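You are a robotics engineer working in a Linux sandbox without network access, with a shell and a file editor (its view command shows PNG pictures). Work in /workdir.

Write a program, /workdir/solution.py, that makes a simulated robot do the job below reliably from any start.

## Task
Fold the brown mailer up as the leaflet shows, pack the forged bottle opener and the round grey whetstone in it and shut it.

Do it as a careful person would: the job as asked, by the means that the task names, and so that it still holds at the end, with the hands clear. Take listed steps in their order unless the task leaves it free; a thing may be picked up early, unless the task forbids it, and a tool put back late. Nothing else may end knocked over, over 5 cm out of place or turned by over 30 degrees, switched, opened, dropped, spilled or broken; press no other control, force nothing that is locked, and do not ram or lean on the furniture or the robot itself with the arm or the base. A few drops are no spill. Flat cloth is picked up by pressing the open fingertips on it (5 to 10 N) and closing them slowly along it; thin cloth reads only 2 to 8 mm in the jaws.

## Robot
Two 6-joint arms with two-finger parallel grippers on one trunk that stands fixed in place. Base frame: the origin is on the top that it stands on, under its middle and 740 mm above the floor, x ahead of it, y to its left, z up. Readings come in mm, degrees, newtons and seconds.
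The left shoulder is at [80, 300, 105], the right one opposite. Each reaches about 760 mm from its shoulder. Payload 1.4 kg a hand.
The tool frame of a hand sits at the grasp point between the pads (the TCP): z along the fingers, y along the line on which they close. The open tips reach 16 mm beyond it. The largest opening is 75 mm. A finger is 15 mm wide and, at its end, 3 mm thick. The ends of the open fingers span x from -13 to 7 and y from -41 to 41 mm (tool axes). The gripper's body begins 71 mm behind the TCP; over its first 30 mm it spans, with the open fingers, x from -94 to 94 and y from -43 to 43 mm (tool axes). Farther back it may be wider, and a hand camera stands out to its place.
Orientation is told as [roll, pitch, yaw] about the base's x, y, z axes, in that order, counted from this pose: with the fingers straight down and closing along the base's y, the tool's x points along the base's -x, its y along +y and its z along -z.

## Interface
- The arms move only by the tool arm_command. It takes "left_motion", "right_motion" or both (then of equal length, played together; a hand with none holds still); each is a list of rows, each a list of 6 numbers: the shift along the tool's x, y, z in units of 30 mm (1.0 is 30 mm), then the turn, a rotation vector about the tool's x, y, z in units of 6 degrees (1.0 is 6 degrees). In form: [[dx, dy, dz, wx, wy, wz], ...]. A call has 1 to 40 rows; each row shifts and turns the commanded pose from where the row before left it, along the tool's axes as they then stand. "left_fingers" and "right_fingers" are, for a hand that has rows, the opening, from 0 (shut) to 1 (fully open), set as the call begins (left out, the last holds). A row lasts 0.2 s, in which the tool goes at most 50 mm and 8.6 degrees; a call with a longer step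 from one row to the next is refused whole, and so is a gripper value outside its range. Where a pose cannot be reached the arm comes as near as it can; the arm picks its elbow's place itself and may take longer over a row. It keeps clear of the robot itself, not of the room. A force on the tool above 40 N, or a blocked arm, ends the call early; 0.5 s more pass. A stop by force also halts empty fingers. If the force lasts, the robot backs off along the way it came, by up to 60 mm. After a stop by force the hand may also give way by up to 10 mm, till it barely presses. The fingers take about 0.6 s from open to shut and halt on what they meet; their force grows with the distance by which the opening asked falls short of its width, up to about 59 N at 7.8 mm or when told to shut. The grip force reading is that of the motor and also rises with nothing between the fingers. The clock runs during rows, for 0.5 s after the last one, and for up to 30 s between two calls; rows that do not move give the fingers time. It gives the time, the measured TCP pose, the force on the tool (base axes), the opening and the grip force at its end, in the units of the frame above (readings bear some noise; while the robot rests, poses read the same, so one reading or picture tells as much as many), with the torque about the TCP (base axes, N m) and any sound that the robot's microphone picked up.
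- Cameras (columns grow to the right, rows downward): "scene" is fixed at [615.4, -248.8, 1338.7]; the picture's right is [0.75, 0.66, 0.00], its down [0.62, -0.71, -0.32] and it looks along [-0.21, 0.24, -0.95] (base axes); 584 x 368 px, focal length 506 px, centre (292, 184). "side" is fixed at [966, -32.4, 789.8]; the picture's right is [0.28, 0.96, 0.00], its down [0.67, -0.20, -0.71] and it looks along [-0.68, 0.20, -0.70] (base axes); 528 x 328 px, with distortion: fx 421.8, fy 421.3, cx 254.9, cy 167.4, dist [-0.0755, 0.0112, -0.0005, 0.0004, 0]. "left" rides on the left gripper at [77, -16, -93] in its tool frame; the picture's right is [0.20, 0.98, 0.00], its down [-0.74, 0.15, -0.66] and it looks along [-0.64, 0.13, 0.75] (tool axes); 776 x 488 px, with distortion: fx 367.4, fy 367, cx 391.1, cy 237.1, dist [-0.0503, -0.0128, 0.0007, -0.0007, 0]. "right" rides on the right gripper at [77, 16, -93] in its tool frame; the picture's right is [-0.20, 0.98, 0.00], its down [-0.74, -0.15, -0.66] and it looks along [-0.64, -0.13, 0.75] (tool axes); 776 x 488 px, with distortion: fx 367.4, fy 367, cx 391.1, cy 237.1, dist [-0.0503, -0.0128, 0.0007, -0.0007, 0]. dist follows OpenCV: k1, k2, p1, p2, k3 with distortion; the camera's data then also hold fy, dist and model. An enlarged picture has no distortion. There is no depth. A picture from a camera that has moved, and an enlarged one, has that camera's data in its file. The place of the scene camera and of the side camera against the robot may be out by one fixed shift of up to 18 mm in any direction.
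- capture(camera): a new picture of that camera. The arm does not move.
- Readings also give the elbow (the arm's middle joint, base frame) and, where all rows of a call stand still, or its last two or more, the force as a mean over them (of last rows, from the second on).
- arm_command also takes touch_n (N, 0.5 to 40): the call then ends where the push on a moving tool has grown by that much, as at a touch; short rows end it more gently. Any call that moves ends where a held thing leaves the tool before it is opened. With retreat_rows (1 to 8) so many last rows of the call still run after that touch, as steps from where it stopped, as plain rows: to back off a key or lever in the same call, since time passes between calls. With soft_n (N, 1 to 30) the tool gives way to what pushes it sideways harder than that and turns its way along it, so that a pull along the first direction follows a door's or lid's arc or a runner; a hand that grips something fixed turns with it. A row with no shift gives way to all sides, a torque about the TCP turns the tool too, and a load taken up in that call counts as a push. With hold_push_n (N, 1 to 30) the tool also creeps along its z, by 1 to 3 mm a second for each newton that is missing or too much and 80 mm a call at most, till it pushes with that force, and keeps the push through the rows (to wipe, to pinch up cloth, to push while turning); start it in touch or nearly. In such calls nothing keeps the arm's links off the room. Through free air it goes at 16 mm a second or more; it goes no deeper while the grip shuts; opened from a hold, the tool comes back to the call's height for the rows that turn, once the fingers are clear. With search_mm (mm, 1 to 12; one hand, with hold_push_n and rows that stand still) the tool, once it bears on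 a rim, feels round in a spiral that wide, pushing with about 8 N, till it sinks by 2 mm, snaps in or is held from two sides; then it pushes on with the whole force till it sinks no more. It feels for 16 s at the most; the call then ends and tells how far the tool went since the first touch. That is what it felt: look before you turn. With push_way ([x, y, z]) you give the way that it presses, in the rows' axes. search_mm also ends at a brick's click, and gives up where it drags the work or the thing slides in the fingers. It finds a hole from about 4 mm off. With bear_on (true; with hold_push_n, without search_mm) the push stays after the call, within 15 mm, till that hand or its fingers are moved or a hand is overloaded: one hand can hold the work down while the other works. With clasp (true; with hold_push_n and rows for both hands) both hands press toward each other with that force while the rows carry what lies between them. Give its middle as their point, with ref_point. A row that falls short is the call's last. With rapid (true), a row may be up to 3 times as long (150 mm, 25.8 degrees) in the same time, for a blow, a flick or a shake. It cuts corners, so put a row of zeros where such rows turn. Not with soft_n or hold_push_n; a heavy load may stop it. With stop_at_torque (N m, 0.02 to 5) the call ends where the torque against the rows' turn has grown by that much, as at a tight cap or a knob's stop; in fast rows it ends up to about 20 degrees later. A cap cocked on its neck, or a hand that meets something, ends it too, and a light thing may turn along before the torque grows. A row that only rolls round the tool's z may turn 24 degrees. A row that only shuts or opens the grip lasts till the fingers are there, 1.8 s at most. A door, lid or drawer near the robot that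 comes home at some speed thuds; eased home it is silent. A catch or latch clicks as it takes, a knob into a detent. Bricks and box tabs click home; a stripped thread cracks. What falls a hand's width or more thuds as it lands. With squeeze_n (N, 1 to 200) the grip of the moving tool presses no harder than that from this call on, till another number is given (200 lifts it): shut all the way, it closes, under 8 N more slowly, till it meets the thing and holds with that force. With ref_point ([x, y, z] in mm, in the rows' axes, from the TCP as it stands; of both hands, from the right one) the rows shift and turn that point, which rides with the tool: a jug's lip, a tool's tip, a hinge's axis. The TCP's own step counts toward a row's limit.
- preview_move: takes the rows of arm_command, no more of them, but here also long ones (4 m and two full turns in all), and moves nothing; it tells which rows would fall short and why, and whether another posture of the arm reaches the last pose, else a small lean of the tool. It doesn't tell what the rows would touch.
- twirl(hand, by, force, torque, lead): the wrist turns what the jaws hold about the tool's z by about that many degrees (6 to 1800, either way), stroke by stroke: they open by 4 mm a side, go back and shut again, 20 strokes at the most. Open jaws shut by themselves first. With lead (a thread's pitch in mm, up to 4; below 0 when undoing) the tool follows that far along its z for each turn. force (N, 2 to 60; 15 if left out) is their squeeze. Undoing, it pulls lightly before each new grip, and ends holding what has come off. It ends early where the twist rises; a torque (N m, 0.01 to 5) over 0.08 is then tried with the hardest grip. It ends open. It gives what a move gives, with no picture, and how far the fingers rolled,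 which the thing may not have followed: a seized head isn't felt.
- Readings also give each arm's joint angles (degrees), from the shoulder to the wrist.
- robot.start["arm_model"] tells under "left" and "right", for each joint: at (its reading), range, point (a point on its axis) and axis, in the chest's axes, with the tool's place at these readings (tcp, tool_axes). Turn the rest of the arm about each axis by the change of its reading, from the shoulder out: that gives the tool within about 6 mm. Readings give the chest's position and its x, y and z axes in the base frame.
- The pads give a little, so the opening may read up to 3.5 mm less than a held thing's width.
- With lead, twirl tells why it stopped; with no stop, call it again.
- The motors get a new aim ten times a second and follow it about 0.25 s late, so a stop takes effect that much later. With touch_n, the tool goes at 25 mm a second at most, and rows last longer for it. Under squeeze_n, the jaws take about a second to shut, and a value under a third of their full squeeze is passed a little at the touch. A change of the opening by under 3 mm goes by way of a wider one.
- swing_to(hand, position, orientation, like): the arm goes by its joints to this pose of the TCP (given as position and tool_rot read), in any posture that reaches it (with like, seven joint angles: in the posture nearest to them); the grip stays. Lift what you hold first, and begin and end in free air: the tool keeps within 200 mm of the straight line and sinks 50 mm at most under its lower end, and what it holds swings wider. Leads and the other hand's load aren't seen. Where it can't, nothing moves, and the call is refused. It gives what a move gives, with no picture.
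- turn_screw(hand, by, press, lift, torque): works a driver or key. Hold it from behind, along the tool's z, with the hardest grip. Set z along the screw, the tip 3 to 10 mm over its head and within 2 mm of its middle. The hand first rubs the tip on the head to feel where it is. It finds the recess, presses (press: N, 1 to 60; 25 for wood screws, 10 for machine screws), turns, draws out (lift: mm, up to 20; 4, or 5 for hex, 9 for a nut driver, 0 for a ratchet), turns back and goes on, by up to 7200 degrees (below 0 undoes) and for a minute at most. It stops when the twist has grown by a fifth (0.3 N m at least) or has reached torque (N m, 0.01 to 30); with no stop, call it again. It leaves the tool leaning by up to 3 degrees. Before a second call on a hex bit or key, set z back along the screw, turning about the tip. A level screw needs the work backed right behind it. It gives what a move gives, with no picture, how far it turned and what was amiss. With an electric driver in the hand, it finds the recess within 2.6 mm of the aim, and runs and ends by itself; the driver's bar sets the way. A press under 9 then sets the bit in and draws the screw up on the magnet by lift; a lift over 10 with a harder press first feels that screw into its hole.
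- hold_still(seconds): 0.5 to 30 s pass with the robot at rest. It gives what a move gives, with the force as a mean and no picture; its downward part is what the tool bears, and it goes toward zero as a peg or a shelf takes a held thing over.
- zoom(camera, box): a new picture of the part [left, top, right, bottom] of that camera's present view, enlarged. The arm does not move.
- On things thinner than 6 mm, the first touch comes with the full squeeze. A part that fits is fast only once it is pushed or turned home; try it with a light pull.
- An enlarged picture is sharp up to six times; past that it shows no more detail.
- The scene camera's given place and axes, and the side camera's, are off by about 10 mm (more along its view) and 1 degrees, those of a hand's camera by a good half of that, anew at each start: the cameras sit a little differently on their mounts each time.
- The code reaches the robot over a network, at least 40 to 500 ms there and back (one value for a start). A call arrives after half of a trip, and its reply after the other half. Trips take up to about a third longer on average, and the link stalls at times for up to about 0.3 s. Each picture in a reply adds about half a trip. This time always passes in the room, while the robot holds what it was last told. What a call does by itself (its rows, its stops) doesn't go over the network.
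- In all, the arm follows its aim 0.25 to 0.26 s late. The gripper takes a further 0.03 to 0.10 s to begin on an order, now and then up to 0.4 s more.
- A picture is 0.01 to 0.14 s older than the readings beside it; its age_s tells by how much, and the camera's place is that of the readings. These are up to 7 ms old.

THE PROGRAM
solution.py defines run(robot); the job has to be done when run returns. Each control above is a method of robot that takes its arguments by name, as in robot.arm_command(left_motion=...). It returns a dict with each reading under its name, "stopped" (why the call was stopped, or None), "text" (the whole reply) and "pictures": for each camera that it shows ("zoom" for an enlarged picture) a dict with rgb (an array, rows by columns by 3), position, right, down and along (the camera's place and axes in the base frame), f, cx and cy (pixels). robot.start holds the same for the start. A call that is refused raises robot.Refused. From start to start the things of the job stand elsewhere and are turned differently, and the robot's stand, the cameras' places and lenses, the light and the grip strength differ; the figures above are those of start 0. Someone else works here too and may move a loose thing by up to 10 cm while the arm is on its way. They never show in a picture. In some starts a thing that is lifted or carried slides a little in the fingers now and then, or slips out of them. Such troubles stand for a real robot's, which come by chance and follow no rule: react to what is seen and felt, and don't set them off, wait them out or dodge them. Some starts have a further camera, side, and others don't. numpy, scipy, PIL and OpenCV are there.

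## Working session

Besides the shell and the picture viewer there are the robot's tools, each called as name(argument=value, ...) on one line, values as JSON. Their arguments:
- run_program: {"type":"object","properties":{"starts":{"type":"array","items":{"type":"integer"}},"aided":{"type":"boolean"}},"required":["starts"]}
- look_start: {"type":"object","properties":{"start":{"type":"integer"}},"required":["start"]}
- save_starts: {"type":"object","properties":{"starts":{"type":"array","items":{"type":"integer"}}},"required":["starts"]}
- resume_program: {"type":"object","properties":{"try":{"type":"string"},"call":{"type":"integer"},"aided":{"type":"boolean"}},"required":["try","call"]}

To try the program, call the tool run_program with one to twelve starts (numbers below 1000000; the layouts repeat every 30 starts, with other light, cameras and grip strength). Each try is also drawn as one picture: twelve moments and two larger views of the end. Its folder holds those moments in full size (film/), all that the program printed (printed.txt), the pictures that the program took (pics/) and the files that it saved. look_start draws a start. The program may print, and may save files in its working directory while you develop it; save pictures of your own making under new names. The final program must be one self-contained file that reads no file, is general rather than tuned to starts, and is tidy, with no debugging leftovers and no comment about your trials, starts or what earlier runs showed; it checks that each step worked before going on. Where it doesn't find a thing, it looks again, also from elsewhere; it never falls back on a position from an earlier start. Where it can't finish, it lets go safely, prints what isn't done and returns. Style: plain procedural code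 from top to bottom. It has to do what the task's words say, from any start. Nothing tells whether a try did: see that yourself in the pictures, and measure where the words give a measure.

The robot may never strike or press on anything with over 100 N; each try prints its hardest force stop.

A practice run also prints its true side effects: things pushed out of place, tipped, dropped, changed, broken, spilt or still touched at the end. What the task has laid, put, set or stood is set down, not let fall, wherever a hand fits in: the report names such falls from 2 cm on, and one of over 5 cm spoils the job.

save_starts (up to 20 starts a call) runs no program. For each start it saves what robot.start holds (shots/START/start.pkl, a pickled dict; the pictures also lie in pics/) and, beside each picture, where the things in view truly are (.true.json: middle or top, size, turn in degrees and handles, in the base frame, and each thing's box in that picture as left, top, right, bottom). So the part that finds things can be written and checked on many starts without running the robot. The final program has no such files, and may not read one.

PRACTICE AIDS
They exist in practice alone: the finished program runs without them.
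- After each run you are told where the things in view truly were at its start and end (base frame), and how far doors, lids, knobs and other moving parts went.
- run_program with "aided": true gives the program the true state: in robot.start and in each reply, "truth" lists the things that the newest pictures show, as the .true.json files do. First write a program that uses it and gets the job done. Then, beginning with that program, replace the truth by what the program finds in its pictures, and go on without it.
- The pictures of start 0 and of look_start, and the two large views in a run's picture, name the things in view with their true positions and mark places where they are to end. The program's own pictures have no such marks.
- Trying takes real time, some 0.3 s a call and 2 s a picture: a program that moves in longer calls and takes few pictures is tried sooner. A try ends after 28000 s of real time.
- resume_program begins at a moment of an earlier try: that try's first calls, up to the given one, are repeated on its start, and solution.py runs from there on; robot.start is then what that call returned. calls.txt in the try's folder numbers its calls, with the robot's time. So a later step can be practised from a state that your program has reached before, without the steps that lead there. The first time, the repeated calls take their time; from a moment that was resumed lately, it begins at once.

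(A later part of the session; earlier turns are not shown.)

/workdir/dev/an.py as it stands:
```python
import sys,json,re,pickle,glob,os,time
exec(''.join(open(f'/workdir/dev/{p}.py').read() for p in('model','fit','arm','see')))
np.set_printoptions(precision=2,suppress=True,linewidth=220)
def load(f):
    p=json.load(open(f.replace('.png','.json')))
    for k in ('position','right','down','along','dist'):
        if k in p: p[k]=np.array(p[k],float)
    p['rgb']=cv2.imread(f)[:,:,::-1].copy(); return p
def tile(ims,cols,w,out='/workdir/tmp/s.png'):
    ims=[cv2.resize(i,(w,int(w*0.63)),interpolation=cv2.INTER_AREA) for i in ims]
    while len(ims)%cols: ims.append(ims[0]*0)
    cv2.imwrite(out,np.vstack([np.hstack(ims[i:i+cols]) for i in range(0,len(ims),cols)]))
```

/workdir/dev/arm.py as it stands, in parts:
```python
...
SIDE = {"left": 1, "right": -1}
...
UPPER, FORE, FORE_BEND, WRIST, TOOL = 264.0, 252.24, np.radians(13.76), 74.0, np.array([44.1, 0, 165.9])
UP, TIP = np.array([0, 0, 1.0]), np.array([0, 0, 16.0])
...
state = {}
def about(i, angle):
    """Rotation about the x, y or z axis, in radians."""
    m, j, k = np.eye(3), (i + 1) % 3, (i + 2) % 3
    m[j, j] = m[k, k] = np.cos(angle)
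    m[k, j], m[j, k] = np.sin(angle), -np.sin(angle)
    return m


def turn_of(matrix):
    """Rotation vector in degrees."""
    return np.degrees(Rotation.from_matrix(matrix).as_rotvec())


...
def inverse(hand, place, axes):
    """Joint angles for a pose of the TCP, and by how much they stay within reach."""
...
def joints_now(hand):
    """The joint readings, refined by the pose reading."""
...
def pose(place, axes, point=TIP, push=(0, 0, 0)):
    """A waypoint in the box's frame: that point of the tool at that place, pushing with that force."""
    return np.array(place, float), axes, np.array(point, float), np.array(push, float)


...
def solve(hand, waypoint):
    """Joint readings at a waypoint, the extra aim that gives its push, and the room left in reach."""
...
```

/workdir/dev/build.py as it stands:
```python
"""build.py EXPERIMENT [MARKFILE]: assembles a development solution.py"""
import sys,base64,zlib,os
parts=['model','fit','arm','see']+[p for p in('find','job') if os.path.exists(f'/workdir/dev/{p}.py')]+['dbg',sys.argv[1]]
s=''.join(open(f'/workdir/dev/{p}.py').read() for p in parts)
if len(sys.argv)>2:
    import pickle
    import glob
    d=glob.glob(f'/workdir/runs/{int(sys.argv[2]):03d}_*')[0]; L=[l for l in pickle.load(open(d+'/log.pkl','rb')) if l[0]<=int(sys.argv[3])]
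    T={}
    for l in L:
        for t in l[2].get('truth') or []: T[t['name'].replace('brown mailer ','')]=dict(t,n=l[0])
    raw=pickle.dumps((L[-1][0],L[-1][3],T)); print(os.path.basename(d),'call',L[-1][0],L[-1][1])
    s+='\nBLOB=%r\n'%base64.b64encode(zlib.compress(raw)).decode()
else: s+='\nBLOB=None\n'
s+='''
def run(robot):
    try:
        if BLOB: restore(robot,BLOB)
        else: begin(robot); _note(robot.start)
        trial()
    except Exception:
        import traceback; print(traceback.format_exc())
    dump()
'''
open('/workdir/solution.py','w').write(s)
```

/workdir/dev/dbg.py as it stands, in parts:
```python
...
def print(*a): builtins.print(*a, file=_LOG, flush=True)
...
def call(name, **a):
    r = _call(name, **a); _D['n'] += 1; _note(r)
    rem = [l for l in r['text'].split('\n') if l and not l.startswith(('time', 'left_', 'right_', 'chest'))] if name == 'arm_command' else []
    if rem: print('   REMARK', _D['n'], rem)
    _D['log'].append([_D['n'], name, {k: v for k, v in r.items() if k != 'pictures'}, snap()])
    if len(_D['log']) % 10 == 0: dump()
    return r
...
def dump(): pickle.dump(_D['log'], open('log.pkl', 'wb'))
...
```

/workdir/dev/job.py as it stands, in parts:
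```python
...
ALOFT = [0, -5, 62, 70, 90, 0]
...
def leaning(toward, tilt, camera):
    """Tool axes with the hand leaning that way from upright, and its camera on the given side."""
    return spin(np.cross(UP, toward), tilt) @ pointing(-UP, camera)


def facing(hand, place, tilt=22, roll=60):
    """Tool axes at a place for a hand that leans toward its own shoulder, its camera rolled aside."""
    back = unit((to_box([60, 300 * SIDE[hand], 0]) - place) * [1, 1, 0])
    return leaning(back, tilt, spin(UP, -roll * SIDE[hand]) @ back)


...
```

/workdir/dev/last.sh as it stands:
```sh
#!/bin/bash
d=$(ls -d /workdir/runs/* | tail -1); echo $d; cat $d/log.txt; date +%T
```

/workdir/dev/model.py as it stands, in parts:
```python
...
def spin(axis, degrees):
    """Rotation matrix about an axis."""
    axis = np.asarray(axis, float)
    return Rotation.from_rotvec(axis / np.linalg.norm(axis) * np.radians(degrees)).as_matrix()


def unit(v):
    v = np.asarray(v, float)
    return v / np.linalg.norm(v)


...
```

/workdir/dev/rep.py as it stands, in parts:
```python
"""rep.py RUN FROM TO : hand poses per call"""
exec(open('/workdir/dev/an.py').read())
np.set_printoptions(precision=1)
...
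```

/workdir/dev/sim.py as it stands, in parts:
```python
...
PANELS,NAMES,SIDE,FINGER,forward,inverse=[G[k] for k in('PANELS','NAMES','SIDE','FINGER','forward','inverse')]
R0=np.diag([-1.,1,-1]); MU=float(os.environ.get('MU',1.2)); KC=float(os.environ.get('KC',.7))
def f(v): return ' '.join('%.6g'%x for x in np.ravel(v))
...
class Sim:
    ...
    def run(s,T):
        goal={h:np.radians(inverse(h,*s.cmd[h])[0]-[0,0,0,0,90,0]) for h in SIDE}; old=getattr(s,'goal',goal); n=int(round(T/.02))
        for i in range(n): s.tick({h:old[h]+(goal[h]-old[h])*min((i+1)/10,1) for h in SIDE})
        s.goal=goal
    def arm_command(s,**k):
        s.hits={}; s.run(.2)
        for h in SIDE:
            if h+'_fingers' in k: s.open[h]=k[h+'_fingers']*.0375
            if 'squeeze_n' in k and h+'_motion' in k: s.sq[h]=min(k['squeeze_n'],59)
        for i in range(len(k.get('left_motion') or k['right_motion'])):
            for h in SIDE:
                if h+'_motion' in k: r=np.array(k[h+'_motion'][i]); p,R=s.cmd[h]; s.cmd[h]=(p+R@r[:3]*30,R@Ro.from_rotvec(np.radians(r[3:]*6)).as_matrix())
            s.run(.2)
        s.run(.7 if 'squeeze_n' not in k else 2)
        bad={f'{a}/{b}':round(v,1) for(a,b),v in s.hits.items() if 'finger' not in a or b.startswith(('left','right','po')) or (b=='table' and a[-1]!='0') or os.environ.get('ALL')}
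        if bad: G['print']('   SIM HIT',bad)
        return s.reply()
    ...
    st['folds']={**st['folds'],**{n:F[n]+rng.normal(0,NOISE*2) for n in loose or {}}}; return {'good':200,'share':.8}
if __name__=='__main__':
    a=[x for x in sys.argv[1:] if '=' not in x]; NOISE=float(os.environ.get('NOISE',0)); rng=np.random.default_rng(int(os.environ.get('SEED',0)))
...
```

run_program(starts=[28,26], aided=true)

```text
start 28: the program ran to its end; ended at 16 s after 10 calls; force stops 0; side effects: post box front is still touched; post box right front ear is still touched; post box left dust is still touched; picture: runs/025_start28/film.png
truly, at the start (base frame, mm): brown mailer middle [217.0, -16.0, 2.0], turned 111.0 degrees; forged bottle opener middle [267.0, -305.0, 9.0], turned 65.0 degrees; brown mailer inside top [214.0, -17.0, 3.0], turned 111.0 degrees; round grey whetstone middle [241.0, 286.0, 9.0], turned -154.0 degrees; brown mailer left inner wall middle [288.0, -195.0, 2.0], turned to 0.0 degrees (shut 90.0, open 0.0); brown mailer left wall top middle [276.0, -165.0, 2.0], turned to 0.0 degrees (shut 90.0, open 0.0); brown mailer left outer wall middle [264.0, -135.0, 2.0], turned to -0.0 degrees (shut 90.0, open 0.0); brown mailer left front ear middle [336.0, -96.0, 2.0], turned to -0.0 degrees (shut 90.0, open 0.0); brown mailer right front ear middle [249.0, 123.0, 2.0], turned to -0.0 degrees (shut 90.0, open 0.0); brown mailer left back ear middle [186.0, -155.0, 2.0], turned to 0.0 degrees (shut 90.0, open 0.0); brown mailer right inner wall middle [147.0, 164.0, 2.0], turned to 0.0 degrees (shut 90.0, open 0.0); brown mailer right wall top middle [159.0, 134.0, 2.0], turned to 0.0 degrees (shut 90.0, open 0.0); brown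 mailer right outer wall middle [171.0, 103.0, 2.0], turned to -0.0 degrees (shut 90.0, open 0.0); brown mailer front wall middle [294.0, 14.0, 2.0], turned to -0.0 degrees (shut 90.0, open 0.0); brown mailer left lid wing middle [106.0, -176.0, 2.0], turned to 0.0 degrees (shut 90.0, open 0.0); brown mailer back wall middle [141.0, -46.0, 2.0], turned to -0.0 degrees (shut 90.0, open 0.0)
truly, at the end (base frame, mm): brown mailer middle [218.0, -16.0, 2.0], turned 111.0 degrees; forged bottle opener middle [267.0, -305.0, 9.0], turned 65.0 degrees; brown mailer inside top [214.0, -18.0, 3.0], turned 111.0 degrees; round grey whetstone middle [241.0, 286.0, 9.0], turned -154.0 degrees; brown mailer left lid wing middle [106.0, -176.0, 2.0], turned to 0.0 degrees (shut 90.0, open 0.0); brown mailer right front ear middle [250.0, 123.0, 2.0], turned to 0.0 degrees (shut 90.0, open 0.0); brown mailer left back ear middle [186.0, -155.0, 2.0], turned to 0.0 degrees (shut 90.0, open 0.0); brown mailer right outer wall middle [171.0, 103.0, 2.0], turned to 0.0 degrees (shut 90.0, open 0.0); brown mailer right wall top middle [159.0, 134.0, 2.0], turned to -0.0 degrees (shut 90.0, open 0.0); brown mailer lid middle [67.0, -75.0, 2.0], turned to 0.0 degrees (shut 90.0, open 0.0); brown mailer front wall middle [294.0, 14.0, 2.0], turned to 0.0 degrees (shut 90.0, open 0.0); brown mailer back wall middle [141.0, -46.0, 2.0], turned to -0.0 degrees (shut 90.0, open 0.0); brown mailer right inner wall middle [148.0, 164.0, 2.0], turned to -0.0 degrees (shut 90.0, open 0.0); brown mailer tuck flap middle [-5.0, -103.0, 2.0], turned to 0.0 degrees (shut 90.0, open 0.0); brown mailer right back ear middle [100.0, 64.0, 2.0], turned to 0.0 degrees (shut 90.0, open 0.0); brown mailer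 left outer wall middle [264.0, -135.0, 2.0], turned to 0.0 degrees (shut 90.0, open 0.0)
truly, parts that move: brown mailer left inner wall turns from 90 (shut) to 0 (open) degrees: 0 at the start, 0 to 0 on the way, 0 at the end; brown mailer left wall top turns from 90 (shut) to 0 (open) degrees: 0 at the start, 0 to 0 on the way, 0 at the end; brown mailer left outer wall turns from 90 (shut) to 0 (open) degrees: -0 at the start, -0 to -0 on the way, 0 at the end; brown mailer left front ear turns from 90 (shut) to 0 (open) degrees: -0 at the start, -0 to -0 on the way, -0 at the end; brown mailer right front ear turns from 90 (shut) to 0 (open) degrees: -0 at the start, -0 to -0 on the way, 0 at the end; brown mailer left back ear turns from 90 (shut) to 0 (open) degrees: 0 at the start, 0 to 0 on the way, 0 at the end; brown mailer right inner wall turns from 90 (shut) to 0 (open) degrees: 0 at the start, 0 to 0 on the way, -0 at the end; brown mailer right wall top turns from 90 (shut) to 0 (open) degrees: 0 at the start, 0 to 0 on the way, -0 at the end

start 26: the program ran to its end; ended at 9 s after 3 calls; force stops 0; side effects: none; picture: runs/025_start26/film.png
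truly, at the start (base frame, mm): brown mailer middle [181.0, 28.0, 2.0], turned 66.0 degrees; forged bottle opener middle [218.0, -428.0, 9.0], turned -115.0 degrees; brown mailer inside top [177.0, 30.0, 3.0], turned 66.0 degrees; round grey whetstone middle [204.0, 360.0, 9.0], turned 132.0 degrees; brown mailer right inner wall middle [260.0, 204.0, 2.0], turned to 0.0 degrees (shut 90.0, open 0.0); brown mailer right wall top middle [247.0, 175.0, 2.0], turned to 0.0 degrees (shut 90.0, open 0.0); brown mailer right front ear middle [302.0, 103.0, 2.0], turned to -0.0 degrees (shut 90.0, open 0.0); brown mailer right outer wall middle [233.0, 145.0, 2.0], turned to -0.0 degrees (shut 90.0, open 0.0); brown mailer right back ear middle [155.0, 169.0, 2.0], turned to 0.0 degrees (shut 90.0, open 0.0); brown mailer front wall middle [255.0, -5.0, 2.0], turned to -0.0 degrees (shut 90.0, open 0.0); brown mailer right lid wing middle [77.0, 194.0, 2.0], turned to 0.0 degrees (shut 90.0, open 0.0); brown mailer left front ear middle [206.0, -112.0, 2.0], turned to -0.0 degrees (shut 90.0, open 0.0); brown mailer left inner wall middle [101.0, -148.0, 2.0], turned to 0.0 degrees (shut 90.0, open 0.0); brown mailer back wall middle [106.0, 62.0, 2.0], turned to -0.0 degrees (shut 90.0, open 0.0); brown mailer left wall top middle [115.0, -118.0, 2.0], turned to 0.0 degrees (shut 90.0, open 0.0); brown mailer left outer wall middle [128.0, -89.0, 2.0], turned to -0.0 degrees (shut 90.0, open 0.0)
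truly, at the end (base frame, mm): brown mailer middle [181.0, 28.0, 2.0], turned 66.0 degrees; forged bottle opener middle [218.0, -428.0, 9.0], turned -115.0 degrees; brown mailer inside top [177.0, 30.0, 3.0], turned 66.0 degrees; round grey whetstone middle [204.0, 360.0, 9.0], turned 132.0 degrees; brown mailer left front ear middle [206.0, -112.0, 2.0], turned to -0.0 degrees (shut 90.0, open 0.0); brown mailer right lid wing middle [77.0, 194.0, 2.0], turned to 0.0 degrees (shut 90.0, open 0.0); brown mailer right back ear middle [155.0, 169.0, 2.0], turned to 0.0 degrees (shut 90.0, open 0.0); brown mailer left outer wall middle [128.0, -89.0, 2.0], turned to -0.0 degrees (shut 90.0, open 0.0); brown mailer left wall top middle [115.0, -118.0, 2.0], turned to 0.0 degrees (shut 90.0, open 0.0); brown mailer front wall middle [255.0, -5.0, 2.0], turned to -0.0 degrees (shut 90.0, open 0.0); brown mailer lid middle [32.0, 95.0, 2.0], turned to -0.0 degrees (shut 90.0, open 0.0); brown mailer back wall middle [106.0, 62.0, 2.0], turned to -0.0 degrees (shut 90.0, open 0.0); brown mailer left inner wall middle [101.0, -148.0, 2.0], turned to 0.0 degrees (shut 90.0, open 0.0); brown mailer right outer wall middle [233.0, 145.0, 2.0], turned to -0.0 degrees (shut 90.0, open 0.0); brown mailer tuck flap middle [-38.0, 126.0, 2.0], turned to -0.0 degrees (shut 90.0, open 0.0); brown mailer left back ear middle [59.0, -46.0, 2.0], turned to 0.0 degrees (shut 90.0, open 0.0)
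truly, parts that move: brown mailer right inner wall turns from 90 (shut) to 0 (open) degrees: 0 at the start, 0 to 0 on the way, 0 at the end; brown mailer right wall top turns from 90 (shut) to 0 (open) degrees: 0 at the start, 0 to 0 on the way, 0 at the end; brown mailer right front ear turns from 90 (shut) to 0 (open) degrees: -0 at the start, -0 to -0 on the way, -0 at the end; brown mailer right outer wall turns from 90 (shut) to 0 (open) degrees: -0 at the start, -0 to -0 on the way, -0 at the end; brown mailer right back ear turns from 90 (shut) to 0 (open) degrees: 0 at the start, 0 to 0 on the way, 0 at the end; brown mailer front wall turns from 90 (shut) to 0 (open) degrees: -0 at the start, -0 to -0 on the way, -0 at the end; brown mailer right lid wing turns from 90 (shut) to 0 (open) degrees: 0 at the start, 0 to 0 on the way, 0 at the end; brown mailer left front ear turns from 90 (shut) to 0 (open) degrees: -0 at the start, -0 to -0 on the way, -0 at the end
```

```bash
cd /workdir; for d in runs/025*; do echo $d; cut -c1-260 $d/log.txt; done
```

```text
runs/025_start26
   REMARK 1 ["left joints allow a turn about the tool's z of: [120.0, -120.0]", "right joints allow a turn about the tool's z of: [160.0, -90.0]"]
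   REMARK 2 ["left joints allow a turn about the tool's z of: [120.0, -120.0]", "right joints allow a turn about the tool's z of: [120.0, -120.0]"]
   REMARK 3 ["left hand out of reach, approached as far as the arm can: row 21 (row 21: the arm would meet the robot's body; short by 14.0 mm and 5.0 degrees)", "left joints allow a turn about the tool's z of: [0.0, -10.0]", "right joints allow a turn about th
Traceback (most recent call last):
  File "solution.py", line 844, in run
    trial()
    ~~~~~^^
  File "solution.py", line 833, in trial
    rise(); place_mailer(); mark('placed')
            ~~~~~~~~~~~~^^
  File "solution.py", line 719, in place_mailer
    hover(grips)
    ~~~~~^^^^^^^
  File "solution.py", line 681, in hover
    travel({hand: [pose(p + 45 * UP, facing(hand, p))] for hand, p in grips.items()}, {hand: 0 if known[hand] else 75 for hand in grips})
    ~~~~~~^^^^^^^^^^^^^^^^^^^^^^^^^^^^^^^^^^^^^^^^^^^^^^^^^^^^^^^^^^^^^^^^^^^^^^^^^^^^^^^^^^^^^^^^^^^^^^^^^^^^^^^^^^^^^^^^^^^^^^^^^^^^^^^
  File "solution.py", line 456, in travel
    swing({hand: [q for q, _, _ in way] for hand, way in goals.items()}, fingers)
    ~~~~~^^^^^^^^^^^^^^^^^^^^^^^^^^^^^^^^^^^^^^^^^^^^^^^^^^^^^^^^^^^^^^^^^^^^^^^^
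  File "solution.py", line 447, in swing
    play(plans, fingers)
    ~~~~^^^^^^^^^^^^^^^^
  File "solution.py", line 430, in play
    raise Stuck("a move was stopped: %s" % (reply["stopped"] or "out of reach"))
<run_path>.Stuck: a move was stopped: out of reach

runs/025_start28
   REMARK 1 ["left joints allow a turn about the tool's z of: [120.0, -120.0]", "right joints allow a turn about the tool's z of: [120.0, -120.0]"]
   REMARK 2 ["left joints allow a turn about the tool's z of: [120.0, -120.0]", "right joints allow a turn about the tool's z of: [120.0, -120.0]"]
   REMARK 3 ["left joints allow a turn about the tool's z of: [60.0, -180.0]", "right joints allow a turn about the tool's z of: [20.0, -40.0]"]
   look left 5 FAILED
   look right 7 good 468 0.80 chg [ 0.2  2.4 -1.3 -9.1  1.2 -7.3] box [217.1 -16.2 111.2] dq [-0.1  0.6  1.1  0.7  1.2  0.6] 
   REMARK 8 ["left joints allow a turn about the tool's z of: [60.0, -180.0]", "right joints allow a turn about the tool's z of: [10.0, -60.0]"]
   REMARK 9 ["left joints allow a turn about the tool's z of: [60.0, -180.0]", "right joints allow a turn about the tool's z of: [10.0, -60.0]"]
   REMARK 10 ["right hand out of reach, approached as far as the arm can: row 5 (row 5: the arm would meet the robot's body; short by 11.0 mm and 2.0 degrees)", "left joints allow a turn about the tool's z of: [60.0, -180.0]", "right joints allow a turn about 
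Traceback (most recent call last):
  File "solution.py", line 844, in run
    trial()
    ~~~~~^^
  File "solution.py", line 833, in trial
    rise(); place_mailer(); mark('placed')
            ~~~~~~~~~~~~^^
  File "solution.py", line 720, in place_mailer
    slide(grips, goal)
    ~~~~~^^^^^^^^^^^^^
  File "solution.py", line 658, in slide
    bear_down({hand: (p, facing(hand, p)) for hand, p in grips.items()}, force)
    ~~~~~~~~~^^^^^^^^^^^^^^^^^^^^^^^^^^^^^^^^^^^^^^^^^^^^^^^^^^^^^^^^^^^^^^^^^^
  File "solution.py", line 636, in bear_down
    both({hand: [pose(place - UP, axes), pose(place - UP, axes, push=-force * UP)] for hand, (place, axes) in spots.items()}, step=5)
    ~~~~^^^^^^^^^^^^^^^^^^^^^^^^^^^^^^^^^^^^^^^^^^^^^^^^^^^^^^^^^^^^^^^^^^^^^^^^^^^^^^^^^^^^^^^^^^^^^^^^^^^^^^^^^^^^^^^^^^^^^^^^^^^^^
  File "solution.py", line 616, in both
    play({hand: trace(hand, way, step, turn) for hand, way in waypoints.items()}, **options)
    ~~~~^^^^^^^^^^^^^^^^^^^^^^^^^^^^^^^^^^^^^^^^^^^^^^^^^^^^^^^^^^^^^^^^^^^^^^^^^^^^^^^^^^^^
  File "solution.py", line 430, in play
    raise Stuck("a move was stopped: %s" % (reply["stopped"] or "out of reach"))
<run_path>.Stuck: a move was stopped: out of reach
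```

```bash
cd /workdir; python3 - <<'E'
import pickle
for d,n in (('025_start28',10),('025_start26',3)):
    L=pickle.load(open(f'/workdir/runs/{d}/log.pkl','rb'))
    print(L[n-1][2]['text'])
E
cat runs/024_start28/log.txt | cut -c1-700 | head -30; ls runs/025_start28/film
```

```text
time: 15.6
left_position: [229.3, 88.5, 20.8]
left_tool_rot: [19.2, -10.1, -113.0]
left_contact_force: [-3.3, 0.7, 15.2]
left_torque: [0.08, 0.02, -0.03]
left_width: 0.0
left_grip_force: 40.8
left_joint angles: [61.2, -8.3, 0.0, 139.0, 28.1, 94.2, -50.9]
left_elbow: [50.6, 319.2, 364.3]
right_position: [118.5, -139.6, 24.2]
right_tool_rot: [-19.5, -12.6, 130.8]
right_contact_force: [-2.9, -0.9, 11.0]
right_torque: [-0.09, -0.04, -0.06]
right_width: 0.1
right_grip_force: 35.6
right_joint angles: [85.3, -38.0, 0.0, 155.0, 40.5, 95.0, -44.4]
right_elbow: [48.2, -442.0, 310.2]
right hand out of reach, approached as far as the arm can: row 5 (row 5: the arm would meet the robot's body; short by 11.0 mm and 2.0 degrees)
left joints allow a turn about the tool's z of: [60.0, -180.0]
right joints allow a turn about the tool's z of: [10.0, 0.0]
chest position: [-0.0, 0.1, 105.1]
chest axes: [[1.0, 0.0, 0.0002], [0.0, 1.0, 0.0], [-0.0002, 0.0, 1.0]]
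time: 9.3
left_position: [94.8, 156.2, 76.6]
left_tool_rot: [20.2, -12.4, -136.2]
left_contact_force: [-0.1, -0.4, 1.4]
left_torque: [0.02, 0.04, 0.0]
left_width: 75.0
left_grip_force: 0.1
left_joint angles: [96.0, -46.1, 0.0, 145.6, 58.1, 97.7, -39.4]
left_elbow: [79.2, 467.4, 288.1]
left hand out of reach, approached as far as the arm can: row 21 (row 21: the arm would meet the robot's body; short by 14.0 mm and 5.0 degrees)
right_position: [197.3, -73.9, 64.5]
right_tool_rot: [-19.3, -10.5, 120.8]
right_contact_force: [0.5, 0.7, 1.0]
right_torque: [-0.04, 0.06, 0.0]
right_width: 74.9
right_grip_force: 0.2
right_joint angles: [68.6, -14.2, 0.0, 132.9, 39.7, 93.8, -51.2]
right_elbow: [42.8, -344.6, 359.2]
left joints allow a turn about the tool's z of: [0.0, -10.0]
right joints allow a turn about the tool's z of: [180.0, -60.0]
chest position: [0.1, -0.1, 105.0]
chest axes: [[1.0, 0.0, 0.0], [0.0, 1.0, 0.0], [0.0, 0.0, 1.0]]
30 0 0 3 right hand would fall short: row 15, 16, 17, 18, 19, 20, 21 (row 15: the arm would meet the robot's body; short by 4.0 mm and 0.0 degrees; no clear posture reaches the last pose from here; it does with the tool turned by [-29.0, 8.0, 0.0] degrees about the base axes) 0.35074377059936523
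30 18 0 3 right hand would fall short: row 12, 13, 14, 15, 16, 17, 18, 19, 20, 21 (row 12: the arm would meet the robot's body; short by 12.0 mm and 0.0 degrees; no clear posture reaches the last pose from here) 0.4507174491882324
30 18 60 3 right hand would fall short: row 17, 18, 19, 20, 21 (row 17: the arm would meet the robot's body; short by 5.0 mm and 0.0 degrees; no clear posture reaches the last pose from here) 0.537055253982544
30 0 90 3 right hand would fall short: row 18, 19, 20, 21 (row 18: the arm would meet the robot's body; short by 6.0 mm and 0.0 degrees; no clear posture reaches the last pose from here) 0.5737357139587402
30 -15 0 3 right hand would fall short: row 19, 20, 21 (row 19: the arm would meet the robot's body; short by 11.0 mm and 0.0 degrees; no clear posture reaches the last pose from here; it does with the tool turned by [-14.0, 4.0, 3.0] degrees about the base axes) 0.46594834327697754
post -30 0 right hand would fall short: row 12, 13, 14, 15 (row 12: the arm would meet the robot's body; short by 13.0 mm and 3.0 degrees; no clear posture reaches the last pose from here)
post -60 0 right hand would fall short: row 1, 2, 3, 4, 5, 6, 7, 8, 9, 10, 11, 12, 13, 14, 15 (row 1: the arm would meet the robot's body; short by 91.0 mm and 19.0 degrees; no clear posture reaches the last pose from here)
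post -60 90 right hand would fall short: row 1, 2, 3, 4, 5, 6, 7, 8, 9, 10, 11, 12, 13, 14, 15 (row 1: the arm would meet the robot's body; short by 25.0 mm and 2.0 degrees; no clear posture reaches the last pose from here)
post -90 0 right hand would fall short: row 1, 2, 3, 4, 5, 6, 7, 8, 9, 10, 11, 12, 13, 14, 15 (row 1: the arm would meet the robot's body; short by 164.0 mm and 47.0 degrees; no clear posture reaches the last pose from here)
post -110 0 right hand would fall short: row 1, 2, 3, 4, 5, 6, 7, 8, 9, 10, 11, 12, 13, 14, 15 (row 1: the arm would meet the robot's body; short by 227.0 mm and 65.0 degrees; no clear posture reaches the last pose from here)
00_0s.png
01_0s.png
02_9s.png
03_9s.png
04_9s.png
05_9s.png
06_14s.png
07_14s.png
08_14s.png
09_14s.png
10_16s.png
11_16s.png
```

View /workdir/runs/025_start28/film.png

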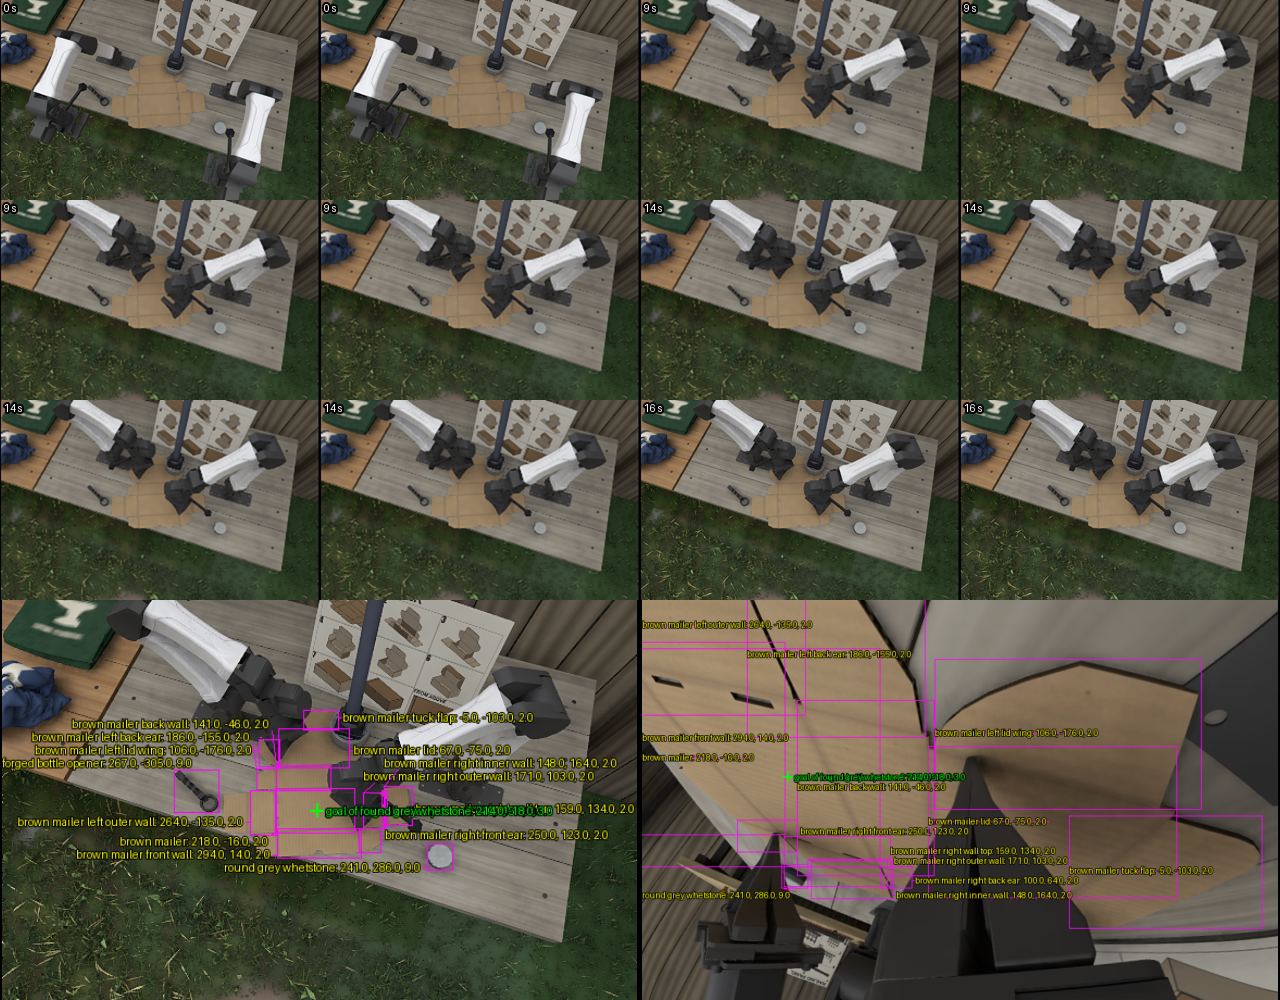

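```bash
cd /workdir; sed -i "s/not l.startswith(('time', 'left_', 'right_', 'chest'))/not l.startswith(('time', 'left_', 'right_', 'chest', 'left joints', 'right joints'))/" dev/dbg.py
cat > dev/e14.py <<'E'
import re
def preview(poses):
    A={}
    for hand,ps in poses.items():
        p,r=state['aim'][hand]; rows=[]
        for p1,r1 in ps:
            rows.append([float(v) for v in np.r_[r.T@(p1-p)/30, turn_of(r.T@r1)/6]]); p,r=p1,r1
        A[hand+'_motion']=rows
    return state['robot'].preview_move(**A)['text']
def first(t):
    m=re.search(r'\(row (\d+): ([^;]*); short by ([\d.]+) mm and ([\d.]+)',t)
    return (int(m[1])-1,m[2],float(m[3]),float(m[4])) if m else None
def trial():
    state['belief'][:3]=0; rng=np.random.default_rng(1); data=[]; t0=_time.time()
    def rnd(hand,tip,most=50):
        back=unit((np.array([60,300*SIDE[hand],0])-tip)*[1,1,0])
        return leaning(spin(UP,rng.uniform(-180,180))@back,rng.uniform(0,most),spin(UP,rng.uniform(-115,115))@back)
    def ok(hand,ps): return all(inverse(hand,*p)[1]>1 for p in ps)
    # toward own base
    while len(data)<260:
        h='right'; B=np.array([60,-300,0.]); u=spin(UP,rng.uniform(-10,55))@X; z=rng.choice([-10,0,30,60,100])
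        R=rnd(h,B+u*300); ps=[(B+u*d+UP*z-R@TIP,R) for d in range(330,70,-8)]
        n=next((i for i,p in enumerate(ps) if not ok(h,[p])),len(ps)); ps=ps[:n]
        if n<15: continue
        data.append(('base',{h:ps},preview({h:ps})))
    print('base',_time.time()-t0)
    # toward the post
    while len(data)<420:
        h='right'; P=np.array([10,0,0.]); u=spin(UP,rng.uniform(-30,30))@X; z=rng.choice([-10,0,30,60,100])
        R=rnd(h,P+u*150); ps=[(P+u*d+UP*z-R@TIP,R) for d in range(300,30,-8)]
        n=next((i for i,p in enumerate(ps) if not ok(h,[p])),len(ps)); ps=ps[:n]
        if n<15: continue
        data.append(('post',{h:ps},preview({h:ps})))
    print('post',_time.time()-t0)
    # toward each other
    while len(data)<800:
        c=np.array([rng.uniform(200,330),rng.uniform(-40,40),0]); u=spin(UP,rng.uniform(60,120))@X; P={}
        for h in SIDE:
            z=rng.choice([0,0,30,60]); R=rnd(h,c+SIDE[h]*u*100); P[h]=[(c+SIDE[h]*u*d+SIDE[h]*X*0+UP*z-R@TIP,R) for d in range(190,5,-6)]
            if np.dot(-R[:,2],u*SIDE[h])<-0.15: P[h]=[(c,np.eye(3))]*31
        if not all(ok(h,P[h]) for h in SIDE): continue
        data.append(('both',P,preview(P)))
    print('both',_time.time()-t0)
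    pickle.dump((data,{h:joints_now(h) for h in SIDE}),open('probe.pkl','wb'))
    for d in data[::60]: print(d[0],d[2][:300])
E
python3 dev/build.py e14
```

```text
(no output)
```

resume_program(try="025_start28", call=2, aided=true)

```text
start 28: the program ran to its end; ended at 295 s after 800 calls; force stops 0; side effects: none; picture: runs/026_start28/film.png
truly, at the start (base frame, mm): brown mailer middle [217.0, -16.0, 2.0], turned 111.0 degrees; forged bottle opener middle [267.0, -305.0, 9.0], turned 65.0 degrees; brown mailer inside top [214.0, -17.0, 3.0], turned 111.0 degrees; round grey whetstone middle [241.0, 286.0, 9.0], turned -154.0 degrees; brown mailer left inner wall middle [288.0, -195.0, 2.0], turned to 0.0 degrees (shut 90.0, open 0.0); brown mailer left wall top middle [276.0, -165.0, 2.0], turned to 0.0 degrees (shut 90.0, open 0.0); brown mailer left outer wall middle [264.0, -135.0, 2.0], turned to -0.0 degrees (shut 90.0, open 0.0); brown mailer left front ear middle [336.0, -96.0, 2.0], turned to -0.0 degrees (shut 90.0, open 0.0); brown mailer right front ear middle [249.0, 123.0, 2.0], turned to -0.0 degrees (shut 90.0, open 0.0); brown mailer left back ear middle [186.0, -155.0, 2.0], turned to 0.0 degrees (shut 90.0, open 0.0); brown mailer right inner wall middle [147.0, 164.0, 2.0], turned to 0.0 degrees (shut 90.0, open 0.0); brown mailer right wall top middle [159.0, 134.0, 2.0], turned to 0.0 degrees (shut 90.0, open 0.0); brown mailer right outer wall middle [171.0, 103.0, 2.0], turned to -0.0 degrees (shut 90.0, open 0.0); brown mailer front wall middle [294.0, 14.0, 2.0], turned to -0.0 degrees (shut 90.0, open 0.0); brown mailer left lid wing middle [106.0, -176.0, 2.0], turned to 0.0 degrees (shut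 90.0, open 0.0); brown mailer back wall middle [141.0, -46.0, 2.0], turned to -0.0 degrees (shut 90.0, open 0.0)
truly, at the end (base frame, mm): brown mailer middle [217.0, -16.0, 2.0], turned 111.0 degrees; forged bottle opener middle [267.0, -305.0, 9.0], turned 65.0 degrees; brown mailer inside top [214.0, -17.0, 3.0], turned 111.0 degrees; round grey whetstone middle [241.0, 286.0, 9.0], turned -154.0 degrees; brown mailer left inner wall middle [288.0, -195.0, 2.0], turned to 0.0 degrees (shut 90.0, open 0.0); brown mailer left wall top middle [276.0, -165.0, 2.0], turned to 0.0 degrees (shut 90.0, open 0.0); brown mailer left outer wall middle [264.0, -135.0, 2.0], turned to -0.0 degrees (shut 90.0, open 0.0); brown mailer left front ear middle [336.0, -96.0, 2.0], turned to -0.0 degrees (shut 90.0, open 0.0); brown mailer right front ear middle [249.0, 123.0, 2.0], turned to -0.0 degrees (shut 90.0, open 0.0)
truly, parts that move: brown mailer left inner wall turns from 90 (shut) to 0 (open) degrees: 0 at the start, 0 to 0 on the way, 0 at the end; brown mailer left wall top turns from 90 (shut) to 0 (open) degrees: 0 at the start, 0 to 0 on the way, 0 at the end; brown mailer left outer wall turns from 90 (shut) to 0 (open) degrees: -0 at the start, -0 to -0 on the way, -0 at the end; brown mailer left front ear turns from 90 (shut) to 0 (open) degrees: -0 at the start, -0 to -0 on the way, -0 at the end; brown mailer right front ear turns from 90 (shut) to 0 (open) degrees: -0 at the start, -0 to -0 on the way, -0 at the end; brown mailer left back ear turns from 90 (shut) to 0 (open) degrees: 0 at the start, 0 to 0 on the way, 0 at the end; brown mailer right inner wall turns from 90 (shut) to 0 (open) degrees: 0 at the start, 0 to 0 on the way, 0 at the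 end; brown mailer right wall top turns from 90 (shut) to 0 (open) degrees: 0 at the start, 0 to 0 on the way, 0 at the end
```

```bash
cd /workdir; dev/last.sh | cut -c1-330
```

```text
/workdir/runs/026_start28
base 125.20348405838013
post 227.4383692741394
both 536.6261968612671
base right hand would fall short: row 29, 30, 31, 32, 33 (row 29: the arm would meet the robot's body; short by 7.0 mm and 0.0 degrees; no clear posture reaches the last pose from here)
base right hand would fall short: row 23, 24, 25, 26, 27, 28, 29, 30, 31, 32, 33 (row 23: the arm would meet the robot's body; short by 7.0 mm and 0.0 degrees; no clear posture reaches the last pose from here)
base right hand would fall short: row 31, 32, 33 (row 31: the arm would meet the robot's body; short by 5.0 mm and 0.0 degrees; no clear posture reaches the last pose from here; it does with the tool turned by [-4.0, 13.0, 6.0] degrees about the base axes)
base right hand would fall short: row 33 (row 33: the arm would meet the robot's body; short by 4.0 mm and 0.0 degrees; no clear posture reaches the last pose from here; it does with the tool turned by [-14.0, 1.0, -6.0] degrees about the base axes)
base right hand would fall short: row 32, 33 (row 32: the arm would meet the robot's body; short by 10.0 mm and 0.0 degrees; no clear posture reaches the last pose from here; it does with the tool turned by [-8.0, 11.0, 6.0] degrees about the base axes)
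post right hand would fall short: row 28, 29, 30, 31, 32, 33, 34 (row 28: the arm would meet the robot's body; short by 4.0 mm and 0.0 degrees; no clear posture reaches the last pose from here)
post right hand would fall short: row 26, 27, 28, 29, 30, 31, 32, 33, 34 (row 26: the arm would meet the robot's body; short by 9.0 mm and 0.0 degrees; no clear posture reaches the last pose from here)
both every row is in reach
both left hand would fall short: row 28 (row 28: the arm would meet the other arm; short by 5.0 mm and 0.0 degrees; another posture of the arm reaches the last pose)
both every row is in reach
both every row is in reach
both every row is in reach
both left hand would fall short: row 23 (row 23: the arm would meet the other arm; short by 6.0 mm and 0.0 degrees; another posture of the arm reaches the last pose)
both every row is in reach
17:14:32
```

```bash
cd /workdir; cat > dev/selffit.py <<'E'
exec(open('/workdir/dev/an.py').read())
data,q0=pickle.load(open('/workdir/runs/026_start28/probe.pkl','rb'))
def frames(hand,q):
    s,q=SIDE[hand],np.radians(q); a,b,c=q[1],q[1]+q[2]-FORE_BEND,q[1]+q[2]+q[3]; sw=about(2,-s*q[0]); o=np.array([60,300*s,105.]); sh=o+sw@[20,0,0]
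    Ra,Rb,Rc=sw@about(1,a),sw@about(1,b),sw@about(1,c); el=sh+Ra[:,2]*UPPER; w1=el+Rb[:,2]*FORE; w2=w1+Rc[:,2]*WRIST; Ry=Rc@about(0,-s*(q[4]-np.pi/2)); Rt=Ry@about(2,-s*q[5])
    M=np.diag([1,-s,1.])
    return [(o,M),(o,sw@M),(sh,Ra@M),(w1,Rb@M),(w2,Rc@M),(w2,Ry@M),(w2+Rt@TOOL,Rt@M)]
S=[]
for kind,P,t in data:
    ms=re.findall(r'\(row (\d+): ([^;]*); short by ([\d.]+) mm and ([\d.]+)',t); n=len(next(iter(P.values())))
    k=min([int(m[0])-1 for m in ms]) if ms else n
    if k<2 or (ms and 'meet' not in ms[0][1]): continue
    def Q(i): return {h:inverse(h,*P[h][i])[0] if h in P else q0[h] for h in SIDE}
    S.append((kind,Q(k-1),1,ms[0][1] if ms else ''))
    if ms: S.append((kind,Q(k),-1,ms[0][1]))
F={h:[frames(h,s[1][h]) for s in S] for h in SIDE}
O={h:np.array([[f[0] for f in fr] for fr in F[h]]) for h in SIDE}; R={h:np.array([[f[1] for f in fr] for fr in F[h]]) for h in SIDE}
sign=np.array([s[2] for s in S]); kind=np.array([s[0] for s in S])
C={'base':(0,(0,0,-100),(0,0,-40),55),'plate':(0,(-20,-80,-95),(-20,80,-95),35),'link1':(1,(20,-30,0),(20,30,0),45),'upper':(2,(0,0,30),(0,0,264),42),'fore':(3,(-20,0,-230),(0,0,0),38),
'wrist':(4,(0,0,-74),(0,0,0),36),'wmotor':(4,(-70,0,0),(0,0,0),34),'motor':(6,(-44,0,-100),(-44,0,-170),34),'railA':(6,(-80,-30,-80),(-80,30,-80),18),'railB':(6,(0,-35,-80),(0,35,-80),18),
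'fingA':(6,(0,40,10),(-15,50,-60),12),'fingB':(6,(0,-40,10),(-15,-50,-60),12),'cam':(6,(87,16,-95),(87,16,-115),24),'stalk':(6,(-20,0,-122),(80,16,-112),14),'post':(-1,(10,0,0),(10,0,25),55),'pole':(-1,(10,0,0),(10,0,700),20)}
N=list(C); x0=np.array([[*C[n][1],*C[n][2],C[n][3]] for n in N],float)
def seg(a,b,c,d):
    u,v,w=b-a,d-c,a-c; A,B,Cc,D,E=[np.sum(p*q,-1) for p,q in((u,u),(u,v),(v,v),(u,w),(v,w))]
    s=np.clip((B*E-Cc*D)/(A*Cc-B*B+1e-9),0,1); t=np.clip((B*s+E)/(Cc+1e-9),0,1); s=np.clip((B*t-D)/(A+1e-9),0,1)
    return np.linalg.norm(w+s[...,None]*u-t[...,None]*v,axis=-1)
hand=[n for n in N if C[n][0]>=4]; body=['base','plate','link1','upper']; mov=hand+['fore']
PAIRS=[(('right',a),('right',b)) for a in hand for b in body]+[(('right',a),('right',b)) for a in mov for b in('post','pole')]
PB=[(('right',a),('left',b)) for a in mov for b in mov]+PAIRS+[(('left',a[1]),('left',b[1])) for a,b in PAIRS]
def dist(x,O,R,pairs):
    E={}
    for h in SIDE:
        for n,p in zip(N,x):
            l=C[n][0]; E[h,n]=[(O[h][:,l]+R[h][:,l]@p[k:k+3]) if l>=0 else np.broadcast_to(p[k:k+3],O[h][:,0].shape) for k in(0,3)]+[p[6]]
    return np.array([seg(*E[a][:2],*E[b][:2])-E[a][2]-E[b][2] for a,b in pairs])
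b=kind=='both'; sub=lambda A,m:{h:A[h][m] for h in SIDE}; Ob,Rb,On,Rn=sub(O,b),sub(R,b),sub(O,~b),sub(R,~b)
def mind(x):
    d=np.zeros(len(S)); d[b]=dist(x,Ob,Rb,PB).min(0); d[~b]=dist(x,On,Rn,PAIRS).min(0); return d
def res(v): x=v.reshape(-1,7); return np.r_[np.minimum(mind(x)*sign-0.5,0)/1.5,(v-x0.ravel())/15]
if __name__=='__main__':
    import collections; print(collections.Counter((s[0],s[3]) for s in S))
    d=mind(x0); print('before',[(k,np.percentile(d[(kind==k)&(sign<0)],[5,25,50,75,95])) for k in('base','post','both')])
    r=least_squares(res,x0.ravel(),loss='soft_l1',max_nfev=30,diff_step=None,x_scale=10); x=r.x.reshape(-1,7); d=mind(x)
    for k in('base','post','both'): print(k,'fail',np.percentile(d[(kind==k)&(sign<0)],[5,25,50,75,95,100]),'free',np.percentile(d[(kind==k)&(sign>0)],[0,5,25,50]))
    for n,p in zip(N,x): print(n,p.round())
    pickle.dump(x,open('/workdir/tmp/caps.pkl','wb'))
    for m,A,pp in((b,(Ob,Rb),PB),(~b,(On,Rn),PAIRS)):
        D=dist(x,*A,pp)[:,sign[m]<0]; print(collections.Counter((pp[i][0][1],pp[i][1][1]) for i in D.argmin(0)).most_common(14))
E
time python3 dev/selffit.py
```

```text
Counter({('base', "the arm would meet the robot's body"): 446, ('post', "the arm would meet the robot's body"): 270, ('both', ''): 224, ('both', 'the arm would meet the other arm'): 200, ('base', ''): 37, ('post', ''): 24, ('both', "the arm would meet the robot's body"): 2})
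before [('base', array([-36.97, -24.77, -17.39,  -9.19,   0.12])), ('post', array([-41.06, -29.74, -22.93, -15.57,  -0.94])), ('both', array([-33.09, -20.03, -13.34,  -5.91,   3.07]))]
base fail [-9.3  -6.18 -2.87  0.09  5.29 16.13] free [-9.26 -2.74  0.22  3.47]
post fail [-9.76 -6.24 -2.52  0.45  6.5  12.22] free [-33.19  -4.92   0.03   4.08]
both fail [-2.41 -0.33  2.03  7.57 16.4  39.62] free [-6.55 -3.26 -0.13  3.87]
base [ -2.   1. -99.   3.  38. -44.  38.]
plate [-10. -66. -88.  -5.  73. -80.  53.]
link1 [-9. -2. 39. 23.  6.  4. 50.]
upper [-20.  -4.  30.  -2.  -1. 264.   4.]
fore [ -21.   45. -232.    6.   47.  134.    1.]
wrist [  1.   2. -74.  -0.   1.  -1.  -1.]
wmotor [-136.   15.   16.   21.   34.    4.    3.]
motor [ -41.   10. -108.  -45.    8. -169.  -37.]
railA [-116.  -78. -102.  -74.   56.  -54.    4.]
railB [ 14. -43. -77.   4.  24. -76. -31.]
fingA [-11.  31.   9.  -1.  52. -55.   2.]
fingB [ -7. -25.  16.  -4. -53. -70.   2.]
cam [  79.   17.  -90.   79.   27. -100.    4.]
stalk [ -31.    8. -125.   81.   14. -129.    1.]
post [  8.   5.  32. -12.  -0.  73.  47.]
pole [  7.   0.  -0. -24.  22. 699.   6.]
[(('fore', 'wmotor'), 15), (('wmotor', 'wmotor'), 13), (('wmotor', 'fore'), 12), (('railA', 'railA'), 9), (('fingA', 'railA'), 6), (('wmotor', 'railA'), 5), (('wmotor', 'stalk'), 5), (('stalk', 'railA'), 5), (('fore', 'fore'), 5), (('stalk', 'wmotor'), 5), (('cam', 'railA'), 2), (('railA', 'stalk'), 2), (('fingA', 'fingA'), 2), (('fingB', 'fingB'), 2)]
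[(('fingB', 'link1'), 68), (('cam', 'link1'), 65), (('fingA', 'post'), 48), (('fingA', 'link1'), 30), (('railA', 'post'), 26), (('cam', 'post'), 20), (('stalk', 'link1'), 15), (('railA', 'plate'), 11), (('fingA', 'plate'), 8), (('railA', 'pole'), 8), (('cam', 'plate'), 7), (('fore', 'pole'), 7), (('cam', 'pole'), 7), (('railA', 'link1'), 5)]
real	1m31.951s
user	1m33.705s
sys	0m0.156s
```

```bash
cd /workdir; cat > dev/selfc.py <<'E'
"""margin to the controller's own-body check, from a capsule fit to previews"""
import pickle,numpy as np
def make(G):
    about,SIDE,UPPER,FORE,WRIST,TOOL,FB=[G[k] for k in('about','SIDE','UPPER','FORE','WRIST','TOOL','FORE_BEND')]
    x=pickle.load(open('/workdir/tmp/caps.pkl','rb')); N='base plate link1 upper fore wrist wmotor motor railA railB fingA fingB cam stalk post pole'.split(); Lk=[0,0,1,2,3,4,4,6,6,6,6,6,6,6,-1,-1]
    hand=N[5:14]; mov=N[4:14]
    PB=[((h,a),(h,b)) for h in SIDE for a in hand for b in N[:4]]+[((h,a),(h,b)) for h in SIDE for a in mov for b in N[14:]]+[(('right',a),('left',b)) for a in mov for b in mov]
    ix=lambda k:N.index(k[1])+(16 if k[0]=='right' else 0); I=np.array([[ix(a),ix(b)] for a,b in PB]); r=np.r_[x[:,6],x[:,6]]
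    def ends(hand,q):
        s,q=SIDE[hand],np.radians(q); a,b,c=q[1],q[1]+q[2]-FB,q[1]+q[2]+q[3]; sw=about(2,-s*q[0]); o=np.array([60,300*s,105.]); sh=o+sw@[20,0,0]
        Ra,Rb,Rc=sw@about(1,a),sw@about(1,b),sw@about(1,c); el=sh+Ra[:,2]*UPPER; w1=el+Rb[:,2]*FORE; w2=w1+Rc[:,2]*WRIST; Ry=Rc@about(0,-s*(q[4]-np.pi/2)); Rt=Ry@about(2,-s*q[5]); M=np.diag([1,-s,1.])
        F=[(o,M),(o,sw@M),(sh,Ra@M),(w1,Rb@M),(w2,Rc@M),(w2,Ry@M),(w2+Rt@TOOL,Rt@M),(np.zeros(3),M)]
        return np.array([[F[l][0]+F[l][1]@p[k:k+3] for k in(0,3)] for l,p in zip(Lk,x)])
    def margin(ql,qr):
        E=np.r_[ends('left',ql),ends('right',qr)]; a,b,c,d=E[I[:,0],0],E[I[:,0],1],E[I[:,1],0],E[I[:,1],1]
        u,v,w=b-a,d-c,a-c; A,B,C,D,Ee=[np.sum(p*q,-1) for p,q in((u,u),(u,v),(v,v),(u,w),(v,w))]
        s=np.clip((B*Ee-C*D)/(A*C-B*B+1e-9),0,1); t=np.clip((B*s+Ee)/(C+1e-9),0,1); s=np.clip((B*t-D)/(A+1e-9),0,1)
        m=np.linalg.norm(w+s[:,None]*u-t[:,None]*v,axis=-1)-r[I[:,0]]-r[I[:,1]]; i=m.argmin()
        return m[i],'%s %s/%s %s'%(*PB[i][0],*PB[i][1])
    return margin
E
python3 - <<'E'
import sys; sys.path.insert(0,'/workdir/dev')
exec(open('/workdir/dev/clear.py').read()); import selfc; M=selfc.make(globals())
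state['belief'][:]=0
print(M([61.2,-8.3,139,28.1,94.2,-50.9],[85.3,-38,155,40.5,95,-44.4]),M([96,-46.1,145.6,58.1,97.7,-39.4],[68.6,-14.2,132.9,39.7,93.8,-51.2]))
for tilt in (0,10,22):
  for roll in (-90,-60,0,60,90):
    o=[]
    for p in ([149,-91],[119,-140],[95,-156],[215,-110],[281,-91]):
      m=[]
      for z in (-10,48):
        P=np.array([*p,z]); q,_,room=solve('right',pose(P,facing('right',P,tilt,roll))); m.append(M(ALOFT,q)[0])
      o.append('%4.0f'%min(m))
    print(tilt,roll,*o)
E
python3 - <<'E'
s=open('/workdir/dev/sim.py').read()
s=s.replace("R0=np.diag([-1.,1,-1]); MU","sys.path.insert(0,'/workdir/dev'); import selfc; MARGIN=selfc.make(G)\nR0=np.diag([-1.,1,-1]); MU")
s=s.replace("        s.hits={}; s.run(.2)\n","        s.hits={}; s.run(.2); worst=(99,'')\n")
s=s.replace("            s.run(.2)\n        s.run(.7","            s.run(.2); worst=min(worst,MARGIN(*[inverse(h,*s.cmd[h])[0] for h in SIDE]))\n        if worst[0]<15: G['print']('   SIM SELF %.0f %s'%worst)\n        s.run(.7")
s=s.replace("bad={f'{a}/{b}':round(v,1)","bad={f'{a}/{b}':round(float(v),1)")
open('/workdir/dev/sim.py','w').write(s)
E
```

```text
(np.float64(-0.58543044234316), 'right fingA/right plate') (np.float64(15.641600076097355), 'left fingA/left link1')
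0 -90   56   20   -5  104  166
0 -60   62   37   13  119  170
0 0   55   17   -5   82  141
0 60   40   14  -10   97  156
0 90   33   12  -14   86  149
10 -90   56    9  -14   89  151
10 -60   69   29    7  108  160
10 0   32   -7  -27   60  119
10 60   44    1  -21   86  149
10 90   33    2  -22   73  137
22 -90   39   -5  -23   72  135
22 -60   60   19    1   87  147
22 0    6  -26  -36   34   95
22 60   41  -16  -36   73  138
22 90   35  -11  -31   60  125
```

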